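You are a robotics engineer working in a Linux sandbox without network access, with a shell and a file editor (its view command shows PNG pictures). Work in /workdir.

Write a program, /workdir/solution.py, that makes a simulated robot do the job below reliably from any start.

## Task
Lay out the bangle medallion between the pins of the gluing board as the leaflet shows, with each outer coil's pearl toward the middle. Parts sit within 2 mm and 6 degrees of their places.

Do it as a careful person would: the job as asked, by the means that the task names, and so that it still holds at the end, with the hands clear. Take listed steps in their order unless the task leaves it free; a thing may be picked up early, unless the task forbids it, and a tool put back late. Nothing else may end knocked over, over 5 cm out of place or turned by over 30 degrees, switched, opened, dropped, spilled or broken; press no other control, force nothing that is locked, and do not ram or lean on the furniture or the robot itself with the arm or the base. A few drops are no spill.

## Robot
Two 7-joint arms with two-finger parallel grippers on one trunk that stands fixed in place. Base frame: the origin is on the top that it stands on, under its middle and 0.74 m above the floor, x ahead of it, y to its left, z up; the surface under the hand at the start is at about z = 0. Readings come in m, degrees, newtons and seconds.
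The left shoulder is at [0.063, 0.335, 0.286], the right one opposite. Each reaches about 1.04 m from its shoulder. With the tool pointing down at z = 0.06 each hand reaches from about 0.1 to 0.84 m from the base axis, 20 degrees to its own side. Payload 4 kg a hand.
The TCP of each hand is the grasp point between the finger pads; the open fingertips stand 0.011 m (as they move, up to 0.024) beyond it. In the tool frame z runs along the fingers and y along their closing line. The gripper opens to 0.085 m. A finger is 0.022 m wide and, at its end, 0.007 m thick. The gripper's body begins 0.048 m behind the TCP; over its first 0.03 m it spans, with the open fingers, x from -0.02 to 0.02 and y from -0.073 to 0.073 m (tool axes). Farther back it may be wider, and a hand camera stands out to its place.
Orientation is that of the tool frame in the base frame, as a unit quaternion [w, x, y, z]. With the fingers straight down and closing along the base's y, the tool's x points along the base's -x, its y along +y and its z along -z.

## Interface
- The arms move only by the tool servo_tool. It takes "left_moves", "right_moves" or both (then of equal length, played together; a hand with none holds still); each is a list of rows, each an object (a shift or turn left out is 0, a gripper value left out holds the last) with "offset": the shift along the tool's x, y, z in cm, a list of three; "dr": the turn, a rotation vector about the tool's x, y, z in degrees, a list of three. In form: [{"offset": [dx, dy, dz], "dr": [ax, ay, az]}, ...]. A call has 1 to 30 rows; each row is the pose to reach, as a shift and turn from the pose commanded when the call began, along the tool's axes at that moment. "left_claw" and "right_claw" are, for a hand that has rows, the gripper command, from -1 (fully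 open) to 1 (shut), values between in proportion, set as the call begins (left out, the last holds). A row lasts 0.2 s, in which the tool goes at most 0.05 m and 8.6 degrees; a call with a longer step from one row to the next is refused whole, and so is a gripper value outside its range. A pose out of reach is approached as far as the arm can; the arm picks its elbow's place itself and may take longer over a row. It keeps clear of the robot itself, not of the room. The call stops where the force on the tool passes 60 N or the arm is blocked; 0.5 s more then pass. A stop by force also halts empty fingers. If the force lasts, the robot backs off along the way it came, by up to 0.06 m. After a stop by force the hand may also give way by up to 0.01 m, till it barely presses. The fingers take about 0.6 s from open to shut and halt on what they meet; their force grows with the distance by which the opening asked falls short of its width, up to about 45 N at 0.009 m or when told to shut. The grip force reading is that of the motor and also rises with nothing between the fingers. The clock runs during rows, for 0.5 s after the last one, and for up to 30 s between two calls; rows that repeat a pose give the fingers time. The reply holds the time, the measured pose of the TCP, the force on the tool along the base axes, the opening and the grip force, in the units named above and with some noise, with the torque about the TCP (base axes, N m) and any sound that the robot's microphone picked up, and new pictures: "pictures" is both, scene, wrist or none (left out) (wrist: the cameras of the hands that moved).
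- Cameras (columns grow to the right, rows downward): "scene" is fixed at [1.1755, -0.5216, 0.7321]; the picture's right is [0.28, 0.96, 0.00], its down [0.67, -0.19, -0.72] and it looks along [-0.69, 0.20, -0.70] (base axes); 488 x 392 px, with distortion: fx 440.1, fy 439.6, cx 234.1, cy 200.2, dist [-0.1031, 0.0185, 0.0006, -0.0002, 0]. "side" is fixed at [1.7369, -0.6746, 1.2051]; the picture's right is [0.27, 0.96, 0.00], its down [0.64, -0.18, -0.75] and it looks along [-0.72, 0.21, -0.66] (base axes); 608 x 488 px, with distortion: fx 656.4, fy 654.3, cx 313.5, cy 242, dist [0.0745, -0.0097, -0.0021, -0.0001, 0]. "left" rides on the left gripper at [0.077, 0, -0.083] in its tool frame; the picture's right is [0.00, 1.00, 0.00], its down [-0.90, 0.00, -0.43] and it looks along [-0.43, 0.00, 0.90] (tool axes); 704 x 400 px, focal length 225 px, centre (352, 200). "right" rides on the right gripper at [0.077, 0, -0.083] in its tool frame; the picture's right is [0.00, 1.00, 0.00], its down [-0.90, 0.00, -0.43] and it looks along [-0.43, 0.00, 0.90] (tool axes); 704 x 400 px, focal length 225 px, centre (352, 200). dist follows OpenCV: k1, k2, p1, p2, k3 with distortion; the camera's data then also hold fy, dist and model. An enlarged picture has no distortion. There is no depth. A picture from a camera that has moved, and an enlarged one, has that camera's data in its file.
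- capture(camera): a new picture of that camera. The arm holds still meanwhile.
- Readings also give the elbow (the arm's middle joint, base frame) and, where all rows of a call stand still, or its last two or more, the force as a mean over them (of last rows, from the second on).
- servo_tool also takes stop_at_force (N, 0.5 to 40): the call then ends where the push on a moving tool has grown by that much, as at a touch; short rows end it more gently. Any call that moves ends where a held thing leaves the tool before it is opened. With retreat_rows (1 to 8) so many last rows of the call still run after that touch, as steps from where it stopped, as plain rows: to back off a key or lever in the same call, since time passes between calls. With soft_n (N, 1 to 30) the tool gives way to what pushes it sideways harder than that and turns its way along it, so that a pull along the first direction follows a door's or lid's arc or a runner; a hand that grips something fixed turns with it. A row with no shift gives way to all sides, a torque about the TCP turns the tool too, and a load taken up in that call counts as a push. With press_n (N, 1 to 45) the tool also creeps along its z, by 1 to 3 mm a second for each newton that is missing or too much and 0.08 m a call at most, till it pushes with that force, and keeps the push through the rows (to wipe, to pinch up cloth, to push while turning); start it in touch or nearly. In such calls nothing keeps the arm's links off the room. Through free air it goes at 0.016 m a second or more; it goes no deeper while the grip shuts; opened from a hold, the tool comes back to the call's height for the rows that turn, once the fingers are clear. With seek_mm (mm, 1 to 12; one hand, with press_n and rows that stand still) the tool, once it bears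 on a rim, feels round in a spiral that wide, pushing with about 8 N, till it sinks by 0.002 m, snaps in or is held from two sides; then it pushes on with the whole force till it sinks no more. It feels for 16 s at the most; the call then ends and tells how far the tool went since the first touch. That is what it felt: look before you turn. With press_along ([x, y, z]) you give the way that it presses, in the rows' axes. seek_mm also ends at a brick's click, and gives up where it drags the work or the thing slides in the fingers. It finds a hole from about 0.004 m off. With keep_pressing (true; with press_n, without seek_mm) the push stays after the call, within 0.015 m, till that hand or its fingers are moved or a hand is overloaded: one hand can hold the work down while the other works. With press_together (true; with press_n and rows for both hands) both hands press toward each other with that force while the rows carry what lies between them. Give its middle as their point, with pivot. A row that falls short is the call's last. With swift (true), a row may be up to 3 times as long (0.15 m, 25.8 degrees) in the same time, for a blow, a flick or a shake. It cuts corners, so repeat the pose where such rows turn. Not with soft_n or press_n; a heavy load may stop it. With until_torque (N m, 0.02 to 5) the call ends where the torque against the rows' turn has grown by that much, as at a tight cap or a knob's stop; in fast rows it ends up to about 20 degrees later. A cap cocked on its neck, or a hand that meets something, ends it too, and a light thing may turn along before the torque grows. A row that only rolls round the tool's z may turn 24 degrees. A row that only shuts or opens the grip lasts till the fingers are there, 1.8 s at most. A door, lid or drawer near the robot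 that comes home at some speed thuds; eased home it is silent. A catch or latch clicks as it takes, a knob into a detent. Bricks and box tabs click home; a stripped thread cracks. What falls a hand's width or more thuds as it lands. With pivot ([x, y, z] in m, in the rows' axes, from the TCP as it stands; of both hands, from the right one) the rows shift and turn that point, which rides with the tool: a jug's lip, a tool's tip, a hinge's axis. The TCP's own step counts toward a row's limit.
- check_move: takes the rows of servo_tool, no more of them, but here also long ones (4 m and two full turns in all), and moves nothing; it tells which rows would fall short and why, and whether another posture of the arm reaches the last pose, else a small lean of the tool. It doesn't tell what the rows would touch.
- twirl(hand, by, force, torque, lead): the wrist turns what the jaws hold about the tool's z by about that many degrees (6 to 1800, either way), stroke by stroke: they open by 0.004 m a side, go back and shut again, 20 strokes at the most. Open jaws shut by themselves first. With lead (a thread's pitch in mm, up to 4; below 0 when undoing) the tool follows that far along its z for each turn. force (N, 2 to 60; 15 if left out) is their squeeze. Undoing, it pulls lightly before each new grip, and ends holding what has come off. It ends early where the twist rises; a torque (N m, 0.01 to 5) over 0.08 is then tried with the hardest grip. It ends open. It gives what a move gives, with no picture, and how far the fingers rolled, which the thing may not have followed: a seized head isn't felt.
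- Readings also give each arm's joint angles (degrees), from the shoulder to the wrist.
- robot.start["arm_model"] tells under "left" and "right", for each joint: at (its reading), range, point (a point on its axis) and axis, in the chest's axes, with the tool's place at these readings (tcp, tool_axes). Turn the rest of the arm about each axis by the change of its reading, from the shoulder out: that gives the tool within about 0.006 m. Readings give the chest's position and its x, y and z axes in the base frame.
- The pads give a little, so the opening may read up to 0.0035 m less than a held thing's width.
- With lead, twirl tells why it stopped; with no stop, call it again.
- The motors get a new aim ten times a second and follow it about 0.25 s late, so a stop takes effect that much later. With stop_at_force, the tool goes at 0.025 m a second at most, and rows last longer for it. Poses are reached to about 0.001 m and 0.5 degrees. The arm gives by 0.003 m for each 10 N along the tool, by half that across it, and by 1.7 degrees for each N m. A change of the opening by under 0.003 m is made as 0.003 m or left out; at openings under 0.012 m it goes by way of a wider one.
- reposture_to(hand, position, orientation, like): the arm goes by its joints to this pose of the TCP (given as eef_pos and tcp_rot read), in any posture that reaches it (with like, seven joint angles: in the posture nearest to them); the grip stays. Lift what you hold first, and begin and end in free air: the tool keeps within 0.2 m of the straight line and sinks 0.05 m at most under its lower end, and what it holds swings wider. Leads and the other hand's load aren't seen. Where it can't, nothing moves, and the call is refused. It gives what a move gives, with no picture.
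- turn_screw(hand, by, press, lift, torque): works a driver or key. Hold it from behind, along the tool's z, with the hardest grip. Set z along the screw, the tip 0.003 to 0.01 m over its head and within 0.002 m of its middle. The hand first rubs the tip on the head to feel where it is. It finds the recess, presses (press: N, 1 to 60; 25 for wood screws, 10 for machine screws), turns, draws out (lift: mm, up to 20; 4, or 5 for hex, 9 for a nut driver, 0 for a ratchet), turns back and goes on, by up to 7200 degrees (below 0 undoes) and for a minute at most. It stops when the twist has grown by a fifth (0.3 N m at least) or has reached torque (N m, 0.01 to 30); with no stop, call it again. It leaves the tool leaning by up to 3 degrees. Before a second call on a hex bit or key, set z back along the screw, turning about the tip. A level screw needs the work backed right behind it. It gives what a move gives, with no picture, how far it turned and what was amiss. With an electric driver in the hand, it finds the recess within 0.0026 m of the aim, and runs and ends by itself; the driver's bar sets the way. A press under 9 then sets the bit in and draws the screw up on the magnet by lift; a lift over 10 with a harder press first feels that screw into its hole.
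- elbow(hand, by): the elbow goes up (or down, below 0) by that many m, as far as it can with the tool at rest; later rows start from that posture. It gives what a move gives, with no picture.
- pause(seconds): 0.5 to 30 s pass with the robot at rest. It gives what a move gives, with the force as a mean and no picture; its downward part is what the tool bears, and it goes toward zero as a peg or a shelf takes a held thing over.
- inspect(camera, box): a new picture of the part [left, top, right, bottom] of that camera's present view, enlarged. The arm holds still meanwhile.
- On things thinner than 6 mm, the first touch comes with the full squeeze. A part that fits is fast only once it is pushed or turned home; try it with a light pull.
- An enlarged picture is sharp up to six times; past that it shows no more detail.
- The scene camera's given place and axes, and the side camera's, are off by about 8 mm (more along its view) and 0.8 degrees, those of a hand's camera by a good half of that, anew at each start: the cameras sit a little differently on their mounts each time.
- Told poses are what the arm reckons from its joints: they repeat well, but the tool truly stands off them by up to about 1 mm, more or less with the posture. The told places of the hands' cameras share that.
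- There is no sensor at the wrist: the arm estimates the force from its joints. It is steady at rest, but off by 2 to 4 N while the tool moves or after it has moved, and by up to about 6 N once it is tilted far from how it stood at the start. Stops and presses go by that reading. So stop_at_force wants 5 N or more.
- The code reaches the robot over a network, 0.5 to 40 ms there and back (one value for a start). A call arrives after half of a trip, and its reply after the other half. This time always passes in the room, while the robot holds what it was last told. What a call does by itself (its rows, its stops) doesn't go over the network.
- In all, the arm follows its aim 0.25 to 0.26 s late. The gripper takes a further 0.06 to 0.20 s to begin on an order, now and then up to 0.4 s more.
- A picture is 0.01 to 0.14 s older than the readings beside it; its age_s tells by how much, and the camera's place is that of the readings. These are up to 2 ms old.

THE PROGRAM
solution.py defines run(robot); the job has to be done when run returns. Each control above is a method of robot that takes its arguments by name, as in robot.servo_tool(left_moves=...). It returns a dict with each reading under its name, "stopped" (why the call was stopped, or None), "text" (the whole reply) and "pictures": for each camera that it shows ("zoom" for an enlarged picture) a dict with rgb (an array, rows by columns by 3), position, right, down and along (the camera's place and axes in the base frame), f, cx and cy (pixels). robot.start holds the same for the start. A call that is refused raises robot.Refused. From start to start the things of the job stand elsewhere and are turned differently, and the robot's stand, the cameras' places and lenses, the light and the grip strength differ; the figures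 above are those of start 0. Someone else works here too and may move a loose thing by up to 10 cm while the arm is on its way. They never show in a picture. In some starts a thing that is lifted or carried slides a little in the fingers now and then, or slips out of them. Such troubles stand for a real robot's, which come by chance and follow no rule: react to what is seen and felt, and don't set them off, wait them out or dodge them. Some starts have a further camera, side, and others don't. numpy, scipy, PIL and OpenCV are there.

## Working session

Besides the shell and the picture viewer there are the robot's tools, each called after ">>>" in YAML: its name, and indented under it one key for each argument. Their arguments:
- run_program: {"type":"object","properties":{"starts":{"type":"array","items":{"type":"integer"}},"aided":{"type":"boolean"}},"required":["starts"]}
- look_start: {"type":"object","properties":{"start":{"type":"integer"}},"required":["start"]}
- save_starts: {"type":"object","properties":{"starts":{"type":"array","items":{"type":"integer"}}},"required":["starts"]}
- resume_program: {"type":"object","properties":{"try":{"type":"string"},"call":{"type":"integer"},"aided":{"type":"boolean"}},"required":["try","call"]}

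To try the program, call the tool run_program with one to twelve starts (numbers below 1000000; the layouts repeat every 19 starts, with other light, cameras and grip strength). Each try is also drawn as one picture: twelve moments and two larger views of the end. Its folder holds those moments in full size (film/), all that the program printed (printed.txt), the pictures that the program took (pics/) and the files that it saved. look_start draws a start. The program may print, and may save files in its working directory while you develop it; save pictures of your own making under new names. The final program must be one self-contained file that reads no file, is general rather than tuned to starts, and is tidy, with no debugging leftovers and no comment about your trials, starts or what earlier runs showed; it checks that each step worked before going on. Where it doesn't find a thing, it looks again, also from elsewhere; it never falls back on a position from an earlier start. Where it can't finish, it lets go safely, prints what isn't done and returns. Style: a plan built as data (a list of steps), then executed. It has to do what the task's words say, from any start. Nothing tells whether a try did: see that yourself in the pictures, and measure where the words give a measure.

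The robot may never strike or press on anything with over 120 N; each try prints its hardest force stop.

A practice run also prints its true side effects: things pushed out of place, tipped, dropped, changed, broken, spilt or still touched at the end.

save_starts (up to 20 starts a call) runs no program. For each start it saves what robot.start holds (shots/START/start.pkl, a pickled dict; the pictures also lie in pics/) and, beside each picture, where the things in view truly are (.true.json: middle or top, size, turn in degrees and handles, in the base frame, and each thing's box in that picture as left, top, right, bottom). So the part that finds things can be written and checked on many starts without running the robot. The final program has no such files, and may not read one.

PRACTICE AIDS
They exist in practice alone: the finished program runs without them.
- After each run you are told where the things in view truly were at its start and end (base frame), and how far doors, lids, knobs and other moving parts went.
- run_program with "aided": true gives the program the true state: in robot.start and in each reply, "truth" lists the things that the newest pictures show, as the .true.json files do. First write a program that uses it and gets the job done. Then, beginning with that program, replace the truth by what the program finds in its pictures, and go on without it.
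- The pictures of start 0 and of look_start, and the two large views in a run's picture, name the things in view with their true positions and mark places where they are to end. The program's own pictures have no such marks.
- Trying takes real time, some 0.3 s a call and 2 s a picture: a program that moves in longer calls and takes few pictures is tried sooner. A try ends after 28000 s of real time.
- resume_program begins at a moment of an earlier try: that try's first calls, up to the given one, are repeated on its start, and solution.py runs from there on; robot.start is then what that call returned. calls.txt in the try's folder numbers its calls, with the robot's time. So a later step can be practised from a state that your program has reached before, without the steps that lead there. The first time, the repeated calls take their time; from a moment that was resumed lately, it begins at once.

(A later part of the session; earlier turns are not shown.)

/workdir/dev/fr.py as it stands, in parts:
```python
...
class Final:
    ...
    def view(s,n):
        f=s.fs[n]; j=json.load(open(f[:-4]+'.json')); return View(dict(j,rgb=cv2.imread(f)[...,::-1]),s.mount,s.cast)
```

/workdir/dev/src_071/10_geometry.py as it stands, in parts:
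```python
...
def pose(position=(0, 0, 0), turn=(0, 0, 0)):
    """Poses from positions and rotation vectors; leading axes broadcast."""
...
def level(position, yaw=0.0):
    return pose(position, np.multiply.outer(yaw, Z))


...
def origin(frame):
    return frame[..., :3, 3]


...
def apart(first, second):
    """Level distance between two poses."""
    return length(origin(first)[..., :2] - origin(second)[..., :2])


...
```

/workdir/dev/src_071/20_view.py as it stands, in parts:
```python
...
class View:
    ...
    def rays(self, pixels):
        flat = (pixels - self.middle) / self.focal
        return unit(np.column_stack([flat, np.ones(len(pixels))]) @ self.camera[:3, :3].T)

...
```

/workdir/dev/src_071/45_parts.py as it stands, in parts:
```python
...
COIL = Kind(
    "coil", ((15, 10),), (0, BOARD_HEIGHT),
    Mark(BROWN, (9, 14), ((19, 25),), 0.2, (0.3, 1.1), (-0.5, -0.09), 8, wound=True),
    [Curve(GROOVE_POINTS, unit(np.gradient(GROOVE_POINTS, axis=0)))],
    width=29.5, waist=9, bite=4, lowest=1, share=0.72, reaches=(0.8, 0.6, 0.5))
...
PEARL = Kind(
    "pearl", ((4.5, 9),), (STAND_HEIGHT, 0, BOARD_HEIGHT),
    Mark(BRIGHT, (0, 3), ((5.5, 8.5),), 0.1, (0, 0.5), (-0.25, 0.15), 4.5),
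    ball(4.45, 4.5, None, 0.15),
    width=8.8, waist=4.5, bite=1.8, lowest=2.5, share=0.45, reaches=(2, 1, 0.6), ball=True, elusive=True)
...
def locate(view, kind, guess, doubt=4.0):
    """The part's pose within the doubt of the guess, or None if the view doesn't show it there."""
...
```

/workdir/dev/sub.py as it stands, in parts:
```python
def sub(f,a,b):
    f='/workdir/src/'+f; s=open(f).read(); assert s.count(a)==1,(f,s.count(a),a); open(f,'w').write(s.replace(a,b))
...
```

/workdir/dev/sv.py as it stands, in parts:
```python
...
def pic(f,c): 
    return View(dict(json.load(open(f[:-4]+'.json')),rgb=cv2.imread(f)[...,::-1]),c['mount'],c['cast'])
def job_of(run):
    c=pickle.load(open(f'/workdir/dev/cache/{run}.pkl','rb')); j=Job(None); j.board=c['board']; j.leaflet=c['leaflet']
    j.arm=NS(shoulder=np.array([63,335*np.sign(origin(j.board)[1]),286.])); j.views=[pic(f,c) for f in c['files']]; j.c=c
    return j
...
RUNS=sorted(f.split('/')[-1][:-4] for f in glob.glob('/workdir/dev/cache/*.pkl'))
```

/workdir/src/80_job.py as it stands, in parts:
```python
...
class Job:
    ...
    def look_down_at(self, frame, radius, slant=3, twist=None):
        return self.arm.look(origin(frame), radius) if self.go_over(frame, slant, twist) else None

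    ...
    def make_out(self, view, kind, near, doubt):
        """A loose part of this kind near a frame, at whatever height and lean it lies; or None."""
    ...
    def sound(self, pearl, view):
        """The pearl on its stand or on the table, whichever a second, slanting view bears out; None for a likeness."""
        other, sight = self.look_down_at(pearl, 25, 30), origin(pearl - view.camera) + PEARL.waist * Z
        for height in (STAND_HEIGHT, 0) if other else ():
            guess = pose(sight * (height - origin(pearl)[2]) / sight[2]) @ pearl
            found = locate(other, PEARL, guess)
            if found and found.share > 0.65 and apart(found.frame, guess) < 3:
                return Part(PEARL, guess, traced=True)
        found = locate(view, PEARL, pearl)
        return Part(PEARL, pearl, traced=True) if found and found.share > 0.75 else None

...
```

```bash
cd /workdir; cat src/45_parts.py; cat src/70_plan.py
```

```text
# ---------------------------------------------------------------- the parts

# A part's frame lies in the middle of its foot; a coil's x points to its pearl.
# The groove between a coil's turns: its radius at every 6 degrees.
GROOVE = np.array([
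    937, 962, 990, 1012, 1019, 1033, 1059, 1078, 1087, 1096, 1105, 1119, 1127, 1130, 1132, 1132, 1141, 1145, 1135,
    1131, 1132, 1131, 1123, 1114, 1107, 1094, 1084, 1075, 1066, 1061, 1054, 1044, 1036, 1037, 1039, 1038, 1040,
    1046, 1060, 1075, 1075, 1068, 1070, 1074, 1080, 1084, 1084, 1080, 1078, 1082, 1092, 1098, 1087, 1084, 1088,
    1103, 1116, 1118, 1126, 1137, 1153, 1181, 1192, 1204, 1219, 1234, 1240, 1246, 1258, 1269, 1287, 1285, 1291,
    1302, 1307, 1308, 1318, 1325, 1324, 1315, 1311, 1312, 1315, 1304, 1294, 1289, 1279, 1273, 1278, 1262, 1255,
    1248, 1250, 1242, 1238, 1240, 1246, 1259, 1260, 1258, 1258, 1263, 1268, 1267, 1261, 1262, 1261, 1263, 1260,
    1257, 1254, 1249, 1256, 1268, 1269, 1271, 1285, 1299, 1317, 1324, 1344, 1368, 1385, 1423]) / 100
GROOVE_ANGLES = -86.6 + 6.0 * np.arange(len(GROOVE))
GROOVE_HEIGHT = 9.8
GROOVE_POINTS = GROOVE[:, None] * toward(GROOVE_ANGLES) + GROOVE_HEIGHT * Z
# Ways in which a coil may lean from where it was seen, and in which a fallen one may lie on other things.
LEANS = np.array([pose(GROOVE_HEIGHT * Z, lean * toward(way)) @ pose(-GROOVE_HEIGHT * Z)
                  for lean in (6, 12, 18, 24, 30) for way in range(0, 360, 360 // (3 + lean // 2))])
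TUMBLES = np.array([pose(5 * Z), pose(10 * Z)] + [
    pose((2 + lean / 4) * Z, lean * toward(way)) for lean in (12, 24, 36, 48) for way in range(0, 360, 720 // lean)])
MIRROR = np.diag([1.0, -1, 1, 1])   # a coil on its face looks like its mirror image, and gets a mirrored frame
BANGLE_BORE = 30.5
REST_HEIGHT = 16.0
STAND_HEIGHT = 12.0


@dataclass(frozen=True, eq=False)
class Mark:
    """How a part shows from above: a ring whose tone is higher than in the rings beside it."""
    tone: tuple
    ring: tuple
    beside: tuple       # the last of these lies outside the part
    contrast: float
    warm: tuple         # the usual range of the ring's own colour; sunlight or shade may take it beyond
    pink: tuple
    height: float
    wound: bool = False     # whether lines run round it, which tell it even among its like


@dataclass(frozen=True, eq=False)
class Kind:
    name: str
    body: tuple         # pairs of radius and height
    levels: tuple       # the heights at which it may lie, likeliest first
    mark: Mark
    curves: list
    width: float        # between the pads
    waist: float        # the height at which the pads take it
    bite: float         # how far inside the pads' edges that point should lie
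    lowest: float       # how low the fingertips may go
    graze: float = 0.0  # how far they may press into what it lies on
    force: float = 12   # the least with which the pads should press
    share: float = 0.3  # of its curves, what has to be seen
    reaches: tuple = (3, 1.5, 0.8, 0.6)
    slant: float = 3    # the angle from above at which it is best measured
    ball: bool = False
    elusive: bool = False   # easily mistaken from afar and easily knocked, so it is sought before the work begins

    @property
    def radius(self):
        return self.body[0][0]


@dataclass(eq=False)
class Part:
    kind: Kind
    frame: np.ndarray
    traced: bool = False    # whether its place is known from more than a survey


def tube(radius, height, girth, tone, contrast):
    return [circle(radius, 90, height * Z, tone=tone, contrast=contrast, side=side, swell=side * girth)
            for side in (1, -1)]


def ball(radius, height, tone, contrast):
    return [circle(0, 72, height * Z, tone=tone, contrast=contrast, side=1, swell=radius)]


CENTRE = Kind(
    "centre piece", ((33.5, 1.2), (15, 11)), (0, BOARD_HEIGHT),
    Mark(PINK, (19, 31), ((0, 13), (36, 42)), 0.2, (0, 0.5), (0.5, 1.2), 1),
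    [circle(33.15, 120, 0.6 * Z, tone=PINK, contrast=0.2, side=1, swell=0.4)],
    width=29.5, waist=8, bite=4.5, lowest=2.5)
COIL = Kind(
    "coil", ((15, 10),), (0, BOARD_HEIGHT),
    Mark(BROWN, (9, 14), ((19, 25),), 0.2, (0.3, 1.1), (-0.5, -0.09), 8, wound=True),
    [Curve(GROOVE_POINTS, unit(np.gradient(GROOVE_POINTS, axis=0)))],
    width=29.5, waist=9, bite=4, lowest=1, share=0.72, reaches=(0.8, 0.6, 0.5))
BANGLE = Kind(
    "bangle", ((33.5, 3),), (REST_HEIGHT, 0, BOARD_HEIGHT + 10),
    Mark(GREEN, (30.5, 33.5), ((26, 29), (35, 38)), 0.1, (-1.5, 0.4), (-4, -0.15), 1.5),
    tube(31.95, 1.5, 1.25, GREEN, 0.25),
    width=66.8, waist=1.5, bite=3.3, lowest=-4, graze=2.3, share=0.45, reaches=(3, 1.6, 1.2), slant=25)
PEARL = Kind(
    "pearl", ((4.5, 9),), (STAND_HEIGHT, 0, BOARD_HEIGHT),
    Mark(BRIGHT, (0, 3), ((5.5, 8.5),), 0.1, (0, 0.5), (-0.25, 0.15), 4.5),
    ball(4.45, 4.5, None, 0.15),
    width=8.8, waist=4.5, bite=1.8, lowest=2.5, share=0.45, reaches=(2, 1, 0.6), ball=True, elusive=True)
RING = Kind(
    "hanging ring", ((24, 7),), (0, BOARD_HEIGHT),
    Mark(WARM, (17.5, 23.5), ((10, 15), (26, 31)), 0.2, (0.8, 2.5), (-0.9, 0.3), 3.5),
    tube(20.5, 3.5, 3.5, WARM, 0.2),
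    width=48, waist=3.5, bite=2.5, lowest=0.8)
POMPOM = Kind(
    "pompom", ((22, 40),), (0, BOARD_HEIGHT),
    Mark(RED, (0, 19), ((27, 35),), 0.8, (1, 3), (1, 3), 17),
    ball(21.5, 15.5, RED, 0.3),
    width=38, waist=17, bite=8, lowest=5, force=5, reaches=(6, 5, 5), ball=True)


def spot(view, kind, around, half, step=1.0):
    """Where the view shows the kind's mark near a level frame: pairs of (score, frame), odd colours last."""
    mark = kind.mark
    chart = Chart(view, raised(around, mark.height), half, step)
    tone = chart.tone(mark.tone)
    score = chart.band(tone, *mark.ring) - np.max([chart.band(tone, *ring) for ring in mark.beside], 0)
    if mark.wound:
        score += 8 * (chart.roundness(mark.ring[0] - 2, mark.ring[1] + 2.5) - 0.2)
    colours, whole = chart.band(chart.logs, *mark.ring), chart.band(chart.seen, *mark.ring)
    spokes = toward(np.arange(48) * 7.5)[:, :2] / step
    found = []
    for cell in chart.peaks(score, 12, mark.contrast):
        tints = np.array([WARM, PINK]) @ colours[tuple(cell)]
        oddness = np.abs(tints - np.clip(tints, *np.transpose([mark.warm, mark.pink]))) @ (1, 2)
        if whole[tuple(cell)] > 0.8 and oddness < 0.45:
            ring, outside = (chart.read(tone, cell + np.multiply.outer(np.linspace(*radii, 5), spokes)).mean(0)
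                             for radii in (mark.ring, mark.beside[-1]))
            weakest = (ring - outside).reshape(8, -1).mean(1).min()
            merit = (score[tuple(cell)] + 2 * weakest) / 3 - 5 * (oddness > 0) - oddness
            found.append((merit, raised(chart.frame_at(cell), -mark.height)))
    return sorted(found, key=lambda pair: -pair[0])


def top_bangle(views, seat, guess):
    """The pose of a bangle on or over a seat, told from those below it by views from opposite sides; or None."""
    curves = [replace(curve, upper=True, swell=1.5 * curve.side) for curve in BANGLE.curves]
    starts = [guess, seat]
    for shift, lean, ways in ((2, 6, np.arange(0, 360, 60)), (6.5, 12, np.arange(0, 360, 36))):
        starts += list(seat @ pose(shift * toward(ways) + 3 * Z, lean * toward(ways - 90)))
    fits = [fit(views, curves, start, (3, 3, 8, 0.01), (3, 1.6, 1)) for start in starts]
    return best_fit(found for found in fits if origin(found.frame - seat)[2] > -2 and found.share > BANGLE.share)


def find_foot(views, middle):
    """The way from a pompom's middle to its flat foot, where no strands stand out; None if the views don't show it."""
    turn, slope = lattice(np.arange(0, 360, 6), np.arange(0, 127, 6)).T
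    ways, total, weight = level(middle, turn) @ about(Y, slope), 0.1, np.full(len(turn), 0.1)
    cap = unit(np.vstack([Z + radius * toward(np.arange(0, 360, 3.6 / radius)) for radius in (0.1, 0.2, 0.3, 0.4)]))
    for view in views:
        red, grain = np.float32(view.logs @ RED > 1), view.grain(middle)
        fine, coarse = (cv2.GaussianBlur(red * view.logs[..., 0], (0, 0), blur / grain)
                        / (cv2.GaussianBlur(red, (0, 0), blur / grain) + 1e-3) for blur in (0.3, 1))
        facing = ways[:, :3, 2] @ unit(origin(view.camera) - middle)
        # Edge on, the foot shows as a gap in the outline; face on, as a smooth patch that lies deeper.
        pixels = view.pixels(apply(ways, np.multiply.outer(20 - 7 * np.maximum(facing, 0), cap)))
        strands = cv2.remap(red * np.abs(fine - coarse), np.float32(pixels), None, cv2.INTER_LINEAR).mean(1)
        say = np.clip(facing + 0.2, 0, 1)
        total, weight = total + say * strands / (np.median(strands[facing > 0]) + 1e-6), weight + say
    roughness = total / weight
    return ways[roughness.argmin(), :3, 2] if roughness.min() < 0.38 else None


def align_groove(view, guess, doubt):
    """The coil's pose near the guess at which its groove lies on the darkest lines."""
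    chart = Chart(view, guess @ pose(GROOVE_HEIGHT * Z), 15 + doubt, 0.25)
    bright = chart.tone(BRIGHT)
    lines = np.clip(cv2.GaussianBlur(bright, (0, 0), 3) - cv2.GaussianBlur(bright, (0, 0), 0.7), -0.2, 0.2)
    reach, best = int(15 / chart.step), (-np.inf, guess)
    for yaw in range(0, 360, 8):
        pattern = np.zeros((2 * reach + 1,) * 2, np.float32)
        pattern[tuple(np.rint(apply(about(Z, yaw), GROOVE_POINTS)[:, :2] / chart.step).astype(int).T + reach)] = 1
        _, score, _, (column, row) = cv2.minMaxLoc(cv2.matchTemplate(lines, pattern, cv2.TM_CCORR))
        if score > best[0]:
            best = (score, chart.frame_at((row + reach, column + reach), yaw) @ pose(-GROOVE_HEIGHT * Z))
    return best[1]


def groove_turn(view, frame):
    """How far a coil is turned from the frame, told by the ends and the bends of its groove."""
    def bends(unwound):
        blurs = [ndimage.gaussian_filter(unwound, (1, width), mode=("wrap", "nearest")) for width in (1.5, 6)]
        lines = np.clip(blurs[0] - blurs[1], -0.25, 0.25)
        return np.fft.rfft(lines - ndimage.gaussian_filter1d(lines, 7, axis=0, mode="wrap"), axis=0)

    radii, angles = np.arange(7, 16, 0.1), np.arange(GROOVE_ANGLES[0] - 3, GROOVE_ANGLES[-1] + 4).astype(int)
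    pattern = np.zeros((360, len(radii)))
    beside = radii - np.interp(angles, GROOVE_ANGLES, GROOVE)[:, None]
    np.add.at(pattern, angles % 360, -0.6 * np.exp(-5 * beside ** 2))
    points = apply(frame, toward(np.arange(360.0))[:, None] * radii[:, None] + GROOVE_HEIGHT * Z)
    seen = np.nan_to_num(view.colours(points) @ BRIGHT)
    return wrapped(np.fft.irfft((bends(seen) * bends(pattern).conj()).sum(1), 1440).argmax() / 4)


def locate(view, kind, guess, doubt=4.0):
    """The part's pose within the doubt of the guess, or None if the view doesn't show it there."""
    def refine(start, lean):
        return fit([view], kind.curves, start, (3, 0.1 if kind.ball else 3, lean, 0.01), kind.reaches)

    hub = kind.curves[0].points[0]
    sight = unit(origin(inverse(guess) @ view.camera) - hub)
    if kind.ball and sight[2] < 0.55:
        # From the side, a ball's outline tells its height rather than its distance: turn it to face the camera.
        swivel = pose(hub, np.degrees(np.arccos(sight[2])) * unit(np.cross(Z, sight))) @ pose(-hub)
        found = locate(view, kind, guess @ swivel, doubt)
        return found and replace(found, frame=found.frame @ inverse(swivel))
    if kind is COIL:
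        starts = [align_groove(view, guess, doubt)]
    else:
        count = round(doubt / kind.reaches[0] / 1.5)
        ticks = np.arange(-count, count + 1) * doubt / max(count, 1)
        starts = guess @ pose(lattice(ticks, ticks, [0]))
    lean = 0.01 if kind.ball else 8
    found = best_fit(refine(start, lean) for start in starts)
    plain = refine(pose(origin(found.frame - guess)) @ guess @ about(Z, yaw_of(inverse(guess) @ found.frame)), 0.01)
    if plain.count > 0.9 * found.count:
        found, lean = plain, 0.01
    for _ in range(3 if kind is COIL else 0):
        found = refine(found.frame @ about(Z, groove_turn(view, found.frame)), lean)
    middle = origin(found.frame @ pose(kind.waist * Z))
    facing = unit(origin(view.camera) - middle) @ found.frame[:3, 2]
    needed = kind.share * (np.clip(facing / 0.8, 0.8, 1) ** 1.5 if kind is COIL else 1)
    if kind is PEARL and np.median(view.colours(middle + lattice([-2, 0, 2], [-2, 0, 2], [0])[None]) @ RED) > 0.18:
        return None
    return found if found.share > needed and found.count > 15 else None


# ---------------------------------------------------------------- the plan

@dataclass(frozen=True, eq=False)
class Step:
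    name: str
    kind: Kind
    seat: np.ndarray        # in the board's frame
    play: float             # how far it may be seen to lie beside its seat
    rise: float = 2.0       # and how far over or under it
    keyed: bool = False     # whether its turn matters
    pinched: bool = False   # whether it is centred with the fingers once it is down
    covered: bool = False   # whether later parts hide it
    leeway: float = 1.3     # the lenience with which the review leaves it alone


DISC = CENTRE.body[0][1]
BANGLE_ROOM = 0.4       # the coils go this far outward, so that the bangles pass them freely
PLAN = [
    Step("centre piece", CENTRE, pose(), play=1.0, covered=True),
    *(Step(f"coil {n + 1}", COIL, level(SLOTS[n], SLOT_ANGLES[n] + 180) @ pose(-BANGLE_ROOM * X), play=1.0, keyed=True)
      for n in range(8)),
    *(Step(f"bangle {n + 1}", BANGLE, pose((DISC + 3 * n) * Z), play=1.8, rise=1.0, covered=n < 2) for n in range(3)),
    Step("pearl", PEARL, pose(DISC * Z), play=1.15, leeway=0.5),
    Step("hanging ring", RING, pose(POST), play=1.6),
    Step("pompom", POMPOM, pose(NEST), play=1.1, pinched=True),
]
TOLERANCES = np.array([2.0, 2.0, 6.0, 6.0])         # the task's: sideways, upward, lean and turn
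LAYING = (0, 0, 0, 0.2, 0.4, 0.6, 0.6, 0.8, 1, 1)   # the lenience of each attempt at a step
MENDING = (0.8, 1, 1, 1)                            # the same in the review, for what is found amiss

MOST_SETBACKS = 10                      # in one step
ROLL_OPENING = 15.0                     # puts the idle finger between the centre coil and the bangles
ROLL_HEIGHT = 7.5                       # over the pearl's foot, so that the finger bears on it lightly
WIDEST_TURN = 66.0                      # about a level axis, in one hold
QUARTER_TURN = (-55.0, 35.0)            # the tilts between which the hand turns a coil onto its edge, or off it
PIVOT = np.array([-5, 0, 20.0])         # the point of the pads that then lies on the coil's axis
FACE_HOLD, EDGE_HOLD = 8.3, 15.5        # that point's height while the coil lies, and while it stands
CORNERS = lattice([-96, 96], [-50, 50], [0])        # free spots on the board
ALL_ROUND = ((3, None), (48, 55), (48, 135), (48, 225), (48, 305))      # the slants and twists of views from all sides
CARRY_HEIGHT = 48.0                     # of the fingertips or of the foot of what they hold
APPROACHES = ((13.0, 0), (5.0, 10))     # the opening beyond the part's width as the fingers come, and its cost
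RELEASE_ROOM = 4.0                      # the same as they go
LONGEST_DROP = 20.0
MARGINS = (0.6, 2.0, 5.0)               # the room about the fingers: needed, good and ample
```

```bash
cd /workdir/dev; cat t145.py; echo ------; cat t134.py; echo -----; cat t135.py; echo ----; cat sv.py; echo; cat build.sh; ls /workdir; ls /workdir/runs 2>/dev/null | tail -5
```

```text
# what the first search did in runs where it didn't go straight to the pearl
from sv import *
TP[10]=(449,-281); ims=[]
for run in ('071_start143','066_start130','055_start112','070_start9','072_start150'):
    j=job_of(run); lay=int(run.split('start')[1])%19
    V=[pic(f,j.c) for f in j.c['next'] if 'zoom' in f][:3]
    for v in V:
        r=v.rays(np.array([[352.,200]]))[0]; e=origin(v.camera); lead=pose(e+r*(12-e[2])/r[2])
        p=j.make_out(v,PEARL,lead,14); f=p and locate(v,PEARL,p.frame)
        print(run,origin(lead).round(),f and ('%.2f'%f.share,origin(f.frame).round())); ims.append(overlay(v,PEARL.curves,p.frame) if p else v.rgb)
sheet(ims,'a.png',3,size=(440,250))
------
import numpy as np
D={136:"497 -451|497 -451|546 -451 -2,531 -416 42,496 -500 -91,531 -486 -43,462 -485 -137,462 -417 134,497 -402 89,447 -451 -179|497 -451,497 -450,498 -451|497 -452|434 -514|557 -391",
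137:"497 -451|496 -451|545 -451 2,462 -416 135,531 -485 -41,497 -402 92,462 -485 -136,531 -416 49,497 -500 -87,448 -451 179|496 -451,497 -451,497 -451|497 -452|434 -514|557 -390",
138:"522 426|521 426|522 475 91,522 376 -91,557 460 49,487 460 137,570 425 2,487 391 -137,557 391 -44,473 426 180|521 425,522 425,521 426|522 427|584 362|461 486",
139:"532 -486|531 -485|581 -486 0,497 -451 134,566 -520 -45,566 -452 43,532 -536 -91,532 -437 89,497 -520 -135,483 -485 -180|532 -486,533 -485,532 -486|532 -486|468 -549|592 -426",
140:"497 -451|497 -451|546 -451 4,532 -417 44,531 -485 -43,496 -402 94,462 -486 -136,448 -451 -179,462 -416 134,497 -500 -87|497 -450,496 -451,497 -450|496 -451|434 -514|557 -391",
141:"487 461|486 461|486 510 90,487 413 -91,536 461 3,521 495 47,521 426 -47,452 427 -135,438 462 -180,453 495 135|487 461,487 461,487 461|487 462|549 398|426 521",
142:"496 -451|496 -451|531 -417 46,546 -451 1,497 -500 -91,531 -486 -46,462 -486 -137,462 -416 135,497 -402 89,448 -451 180|497 -450,497 -452,497 -451|497 -451|433 -514|557 -391",
143:"496 -451|496 -452|545 -452 2,462 -416 137,531 -486 -45,530 -417 46,447 -451 179,496 -500 -86,461 -486 -137,496 -403 90|497 -450,497 -452,497 -451|497 -452|434 -514|556 -390",
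144:"497 -451|496 -451|546 -452 3,447 -451 179,496 -499 -91,532 -486 -45,461 -486 -135,531 -416 47,497 -402 91,462 -416 135|496 -451,495 -451,495 -451|497 -451|434 -514|557 -389",
145:"496 -453|496 -454|545 -453 3,496 -404 88,495 -503 -91,530 -419 45,460 -488 -136,530 -488 -44,462 -418 133,446 -453 180|496 -454,495 -454,496 -454|496 -454|434 -516|556 -393",
146:"497 -451|497 -451|546 -451 1,447 -451 180,531 -486 -45,497 -500 -88,461 -485 -137,531 -416 47,497 -402 89,462 -416 134|497 -452,496 -452,497 -450|497 -451|434 -514|556 -391",
147:"496 -451|496 -451|545 -451 0,447 -451 180,495 -500 -90,531 -416 44,462 -486 -136,530 -485 -47,462 -416 131,496 -402 92|497 -450,497 -450,496 -451|497 -452|433 -514|557 -391"}
u=lambda a:np.array([np.cos(np.radians(a)),np.sin(np.radians(a))])
def check(D):
  for s,t in D.items():
    b,c,co,ba,pe,ri,po=[np.array([[float(x) for x in r.split()] for r in g.split(',')]) for g in t.split('|')]
    post=-135 if b[0,1]<0 else -45; n=lambda v:np.linalg.norm(v,axis=-1).max()
    ang=np.round(np.degrees(np.arctan2(*(co[:,:2]-b[0]).T[::-1]))/45)*45
    # the board's middle, within its rounding, from the mean of the coils
    b=np.clip(co[:,:2].mean(0),b[0]-.5,b[0]+.5)
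    print(s,'slots',len(set(ang%360)),'centre %.1f coil %.1f yaw %.0f bangle %.1f pearl %.1f ring %.1f pompom %.1f'%(n(c-b),n(co[:,:2]-b-49.1*u(ang).T),np.abs((co[:,2]-ang+180)%360-180).max(),n(ba-b),n(pe-b),n(ri-b-88.9*u(post)),n(po-b+85.6*u(post))))
if __name__=='__main__': check(D)
-----
from env import *
def pic(f):
    j=json.load(open(f[:-4]+'.json')); return View(dict(j,rgb=cv2.imread(f)[...,::-1]))
tiles=[]
for d in sorted(glob.glob(f'/workdir/runs/{sys.argv[1]}_start*')):
    s=int(d.split('start')[-1])
    fs=sorted(glob.glob(d+'/pics/*.png'),key=lambda f:int(f.split('/')[-1].split('_')[0]))
    c={5:(521.5,425),8:(486.6,461),18:(486.6,461),6:(532,-486)}.get(s%19,(496.5,-451)); c=np.array([*c,25.])
    best=None
    for f in fs[-32:]:
        v=pic(f); P=c+np.vstack([66*toward(np.arange(0,360,30.)),[0,0,0]]); u=v.pixels(P)
        inside=((u>0)&(u<[704,400])).all(1).sum(); down=unit(origin(v.camera)-c)[2]
        sc=inside+3*down
        if best is None or sc>=best[0]: best=(sc,v,u[-1])
    im=cv2.resize(best[1].rgb,(528,300),interpolation=cv2.INTER_AREA).copy()
    cv2.putText(im,str(s),(5,22),0,0.7,(0,0,255),2); tiles.append(im)
while len(tiles)%3: tiles.append(tiles[0]*0)
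cv2.imwrite('a.png',np.vstack([np.hstack(tiles[i:i+3]) for i in range(0,len(tiles),3)])[...,::-1])
----
from env import *
from types import SimpleNamespace as NS
TP={0:(464,-319),1:(468,-291),2:(475,-284),3:(414,-347),4:(403,-307),5:(432,317),6:(640,-359),7:(366,-381),8:(415,348),9:(390,-290),11:(405,-292),12:(460,-310),13:(387,-344),14:(445,-339),15:(417,-342),16:(375,-298),17:(445,-253),18:(323,351)}
def pic(f,c): 
    return View(dict(json.load(open(f[:-4]+'.json')),rgb=cv2.imread(f)[...,::-1]),c['mount'],c['cast'])
def job_of(run):
    c=pickle.load(open(f'/workdir/dev/cache/{run}.pkl','rb')); j=Job(None); j.board=c['board']; j.leaflet=c['leaflet']
    j.arm=NS(shoulder=np.array([63,335*np.sign(origin(j.board)[1]),286.])); j.views=[pic(f,c) for f in c['files']]; j.c=c
    return j
def surveyed(run):
    import os
    j=job_of(run); f=f'/workdir/dev/cache/{run}.sv'
    if os.path.exists(f):
        loose,j.rests=pickle.load(open(f,'rb')); K={k.name:k for k in (CENTRE,COIL,BANGLE,RING,POMPOM)}
        j.loose=[Part(K[n],fr) for n,fr in loose]; return j
    for kind in (CENTRE,COIL,BANGLE,RING,POMPOM):
        for frame,view in islice(j.sightings(kind),sum(s.kind is kind for s in PLAN)): j.note(Part(kind,frame),view)
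    pickle.dump(([(p.kind.name,p.frame) for p in j.loose],j.rests),open(f,'wb')); return j
RUNS=sorted(f.split('/')[-1][:-4] for f in glob.glob('/workdir/dev/cache/*.pkl'))

#!/bin/bash
# build.sh final | dev [extra.py]
cd /workdir
if [ "$1" = final ]; then printf '%s\n' "$(cat src/*.py)" > solution.py; else cat src/*.py $2 dev/hook.py > solution.py; fi
python -m py_compile solution.py && wc -l solution.py
__pycache__
dev
pics
runs
shots
solution.py
src
start0
072_start155
072_start156
072_start157
072_start158
072_start159
```

```bash
cd /workdir/dev; cat > t146.py <<'E'
from sv import *
import time
for run in RUNS:
    j=job_of(run)
    V=[pic(f,j.c) for f in j.c['next'] if 'zoom' in f][:1]
    for v in V:
        r=v.rays(np.array([[352.,200]]))[0]; e=origin(v.camera); lead=pose(e+r*(12-e[2])/r[2])
        p=j.make_out(v,PEARL,lead,14)
        if not p: print(run,'none'); continue
        t=time.time(); c=locate(v,COIL,level([*origin(p.frame)[:2],0]),10)
        print(run,origin(p.frame).round(),c and ('COIL %.2f'%c.share,origin(c.frame).round(),apart(c.frame,p.frame).round(1)),'%.2fs'%(time.time()-t))
E
timeout 550 python t146.py > t146.out; grep -c . t146.out; grep -E "COIL|none" t146.out; tail -3 t146.out; cat /workdir/runs/071_start143/printed.txt
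```

```text
152
035_start74 none
039_start93 none
040_start1 none
040_start5 none
041_start1 none
041_start5 none
042_start1 none
042_start5 none
043_start81 none
043_start84 none
043_start91 none
043_start94 none
044_start73 [ 633. -502.    0.] ('COIL 1.00', array([ 630., -505.,    0.]), np.float64(5.1)) 0.24s
044_start82 [ 663. -556.    0.] ('COIL 1.00', array([ 660., -560.,   -0.]), np.float64(5.1)) 0.37s
044_start84 [541. 564.   0.] ('COIL 1.00', array([545., 561.,   2.]), np.float64(5.2)) 0.17s
044_start91 [ 629. -507.    0.] ('COIL 1.00', array([ 627., -511.,   -0.]), np.float64(5.0)) 0.33s
053_start73 [ 634. -502.    0.] ('COIL 1.00', array([ 630., -505.,   -0.]), np.float64(5.1)) 0.13s
053_start81 [533. 577.   0.] ('COIL 1.00', array([537., 574.,   1.]), np.float64(5.2)) 0.26s
053_start82 [ 663. -556.    0.] ('COIL 0.99', array([ 660., -560.,    1.]), np.float64(5.2)) 0.29s
053_start84 [540. 565.   0.] ('COIL 0.99', array([544., 561.,  -0.]), np.float64(5.1)) 0.17s
053_start91 [ 630. -507.    0.] ('COIL 1.00', array([ 627., -511.,    1.]), np.float64(5.1)) 0.31s
053_start94 [533. 589.   0.] ('COIL 0.99', array([537., 585.,   0.]), np.float64(5.1)) 0.17s
055_start112 none
064_start100 none
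064_start101 none
064_start103 none
064_start113 none
064_start96 none
064_start97 none
064_start98 none
064_start99 none
066_start130 none
070_start9 none
071_start143 [ 555. -559.    0.] ('COIL 1.00', array([ 557., -554.,    0.]), np.float64(5.2)) 0.31s
072_start157 [431. 317.  12.] None 0.31s
072_start158 [ 641. -358.   12.] None 0.34s
072_start159 [ 366. -380.   12.] None 0.16s
coil 2: it is no longer where it was.
coil 2: it doesn't lie on its seat yet.
The medallion is laid out.
```

```bash
cd /workdir/dev; python - <<'E'
from sub import *
sub('80_job','''        other, sight = self.look_down_at(pearl, 25, 30), origin(pearl - view.camera) + PEARL.waist * Z
''','''        coil = locate(view, COIL, level([*origin(pearl)[:2], 0]), 10)
        if coil and apart(coil.frame, pearl) < 10:
            return None
        other, sight = self.look_down_at(pearl, 25, 30), origin(pearl - view.camera) + PEARL.waist * Z
''')
E
cat sub.py; cd /workdir; sed -n 336,356p src/80_job.py; dev/build.sh final; awk 'length>120' src/*.py; cp solution.py dev/final_v7.py; cp -r src dev/src_073
```

```text
def sub(f,a,b):
    f='/workdir/src/'+f; s=open(f).read(); assert s.count(a)==1,(f,s.count(a),a); open(f,'w').write(s.replace(a,b))
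def cut(f,a,b,new):
    f='/workdir/src/'+f; s=open(f).read(); assert s.count(a)==1,(f,s.count(a),a); i=s.index(a); j=s.index(b,i+1); open(f,'w').write(s[:i]+new+s[j:])
                return part
        return None

    def sound(self, pearl, view):
        """The pearl on its stand or on the table, whichever a second, slanting view bears out; None for a likeness."""
        other, sight = self.look_down_at(pearl, 25, 30), origin(pearl - view.camera) + PEARL.waist * Z
        for height in (STAND_HEIGHT, 0) if other else ():
            guess = pose(sight * (height - origin(pearl)[2]) / sight[2]) @ pearl
            found = locate(other, PEARL, guess)
            if found and found.share > 0.65 and apart(found.frame, guess) < 3:
                return Part(PEARL, guess, traced=True)
        found = locate(view, PEARL, pearl)
        return Part(PEARL, pearl, traced=True) if found and found.share > 0.75 else None

    def find(self, step):
        part = self.seek(step)
        if not part:
            raise Setback(f"no loose {step.kind.name} is in sight")
        return part

    def behold(self, kind, frame):
1707 solution.py
Traceback (most recent call last):
  File "<stdin>", line 2, in <module>
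  File "/workdir/dev/sub.py", line 2, in sub
    f='/workdir/src/'+f; s=open(f).read(); assert s.count(a)==1,(f,s.count(a),a); open(f,'w').write(s.replace(a,b))
                           ~~~~^^^
FileNotFoundError: [Errno 2] No such file or directory: '/workdir/src/80_job'
```

```bash
cd /workdir/dev; python - <<'E'
from sub import *
sub('80_job.py','''        other, sight = self.look_down_at(pearl, 25, 30), origin(pearl - view.camera) + PEARL.waist * Z
''','''        coil = locate(view, COIL, level([*origin(pearl)[:2], 0]), 10)
        if coil and apart(coil.frame, pearl) < 10:
            return None
        other, sight = self.look_down_at(pearl, 25, 30), origin(pearl - view.camera) + PEARL.waist * Z
''')
E
cd /workdir; sed -n 336,356p src/80_job.py; dev/build.sh final; awk 'length>120' src/*.py; cp solution.py dev/final_v7.py; rm -r dev/src_073; cp -r src dev/src_073
```

```text
                return part
        return None

    def sound(self, pearl, view):
        """The pearl on its stand or on the table, whichever a second, slanting view bears out; None for a likeness."""
        coil = locate(view, COIL, level([*origin(pearl)[:2], 0]), 10)
        if coil and apart(coil.frame, pearl) < 10:
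            return None
        other, sight = self.look_down_at(pearl, 25, 30), origin(pearl - view.camera) + PEARL.waist * Z
        for height in (STAND_HEIGHT, 0) if other else ():
            guess = pose(sight * (height - origin(pearl)[2]) / sight[2]) @ pearl
            found = locate(other, PEARL, guess)
            if found and found.share > 0.65 and apart(found.frame, guess) < 3:
                return Part(PEARL, guess, traced=True)
        found = locate(view, PEARL, pearl)
        return Part(PEARL, pearl, traced=True) if found and found.share > 0.75 else None

    def find(self, step):
        part = self.seek(step)
        if not part:
            raise Setback(f"no loose {step.kind.name} is in sight")
1710 solution.py
```

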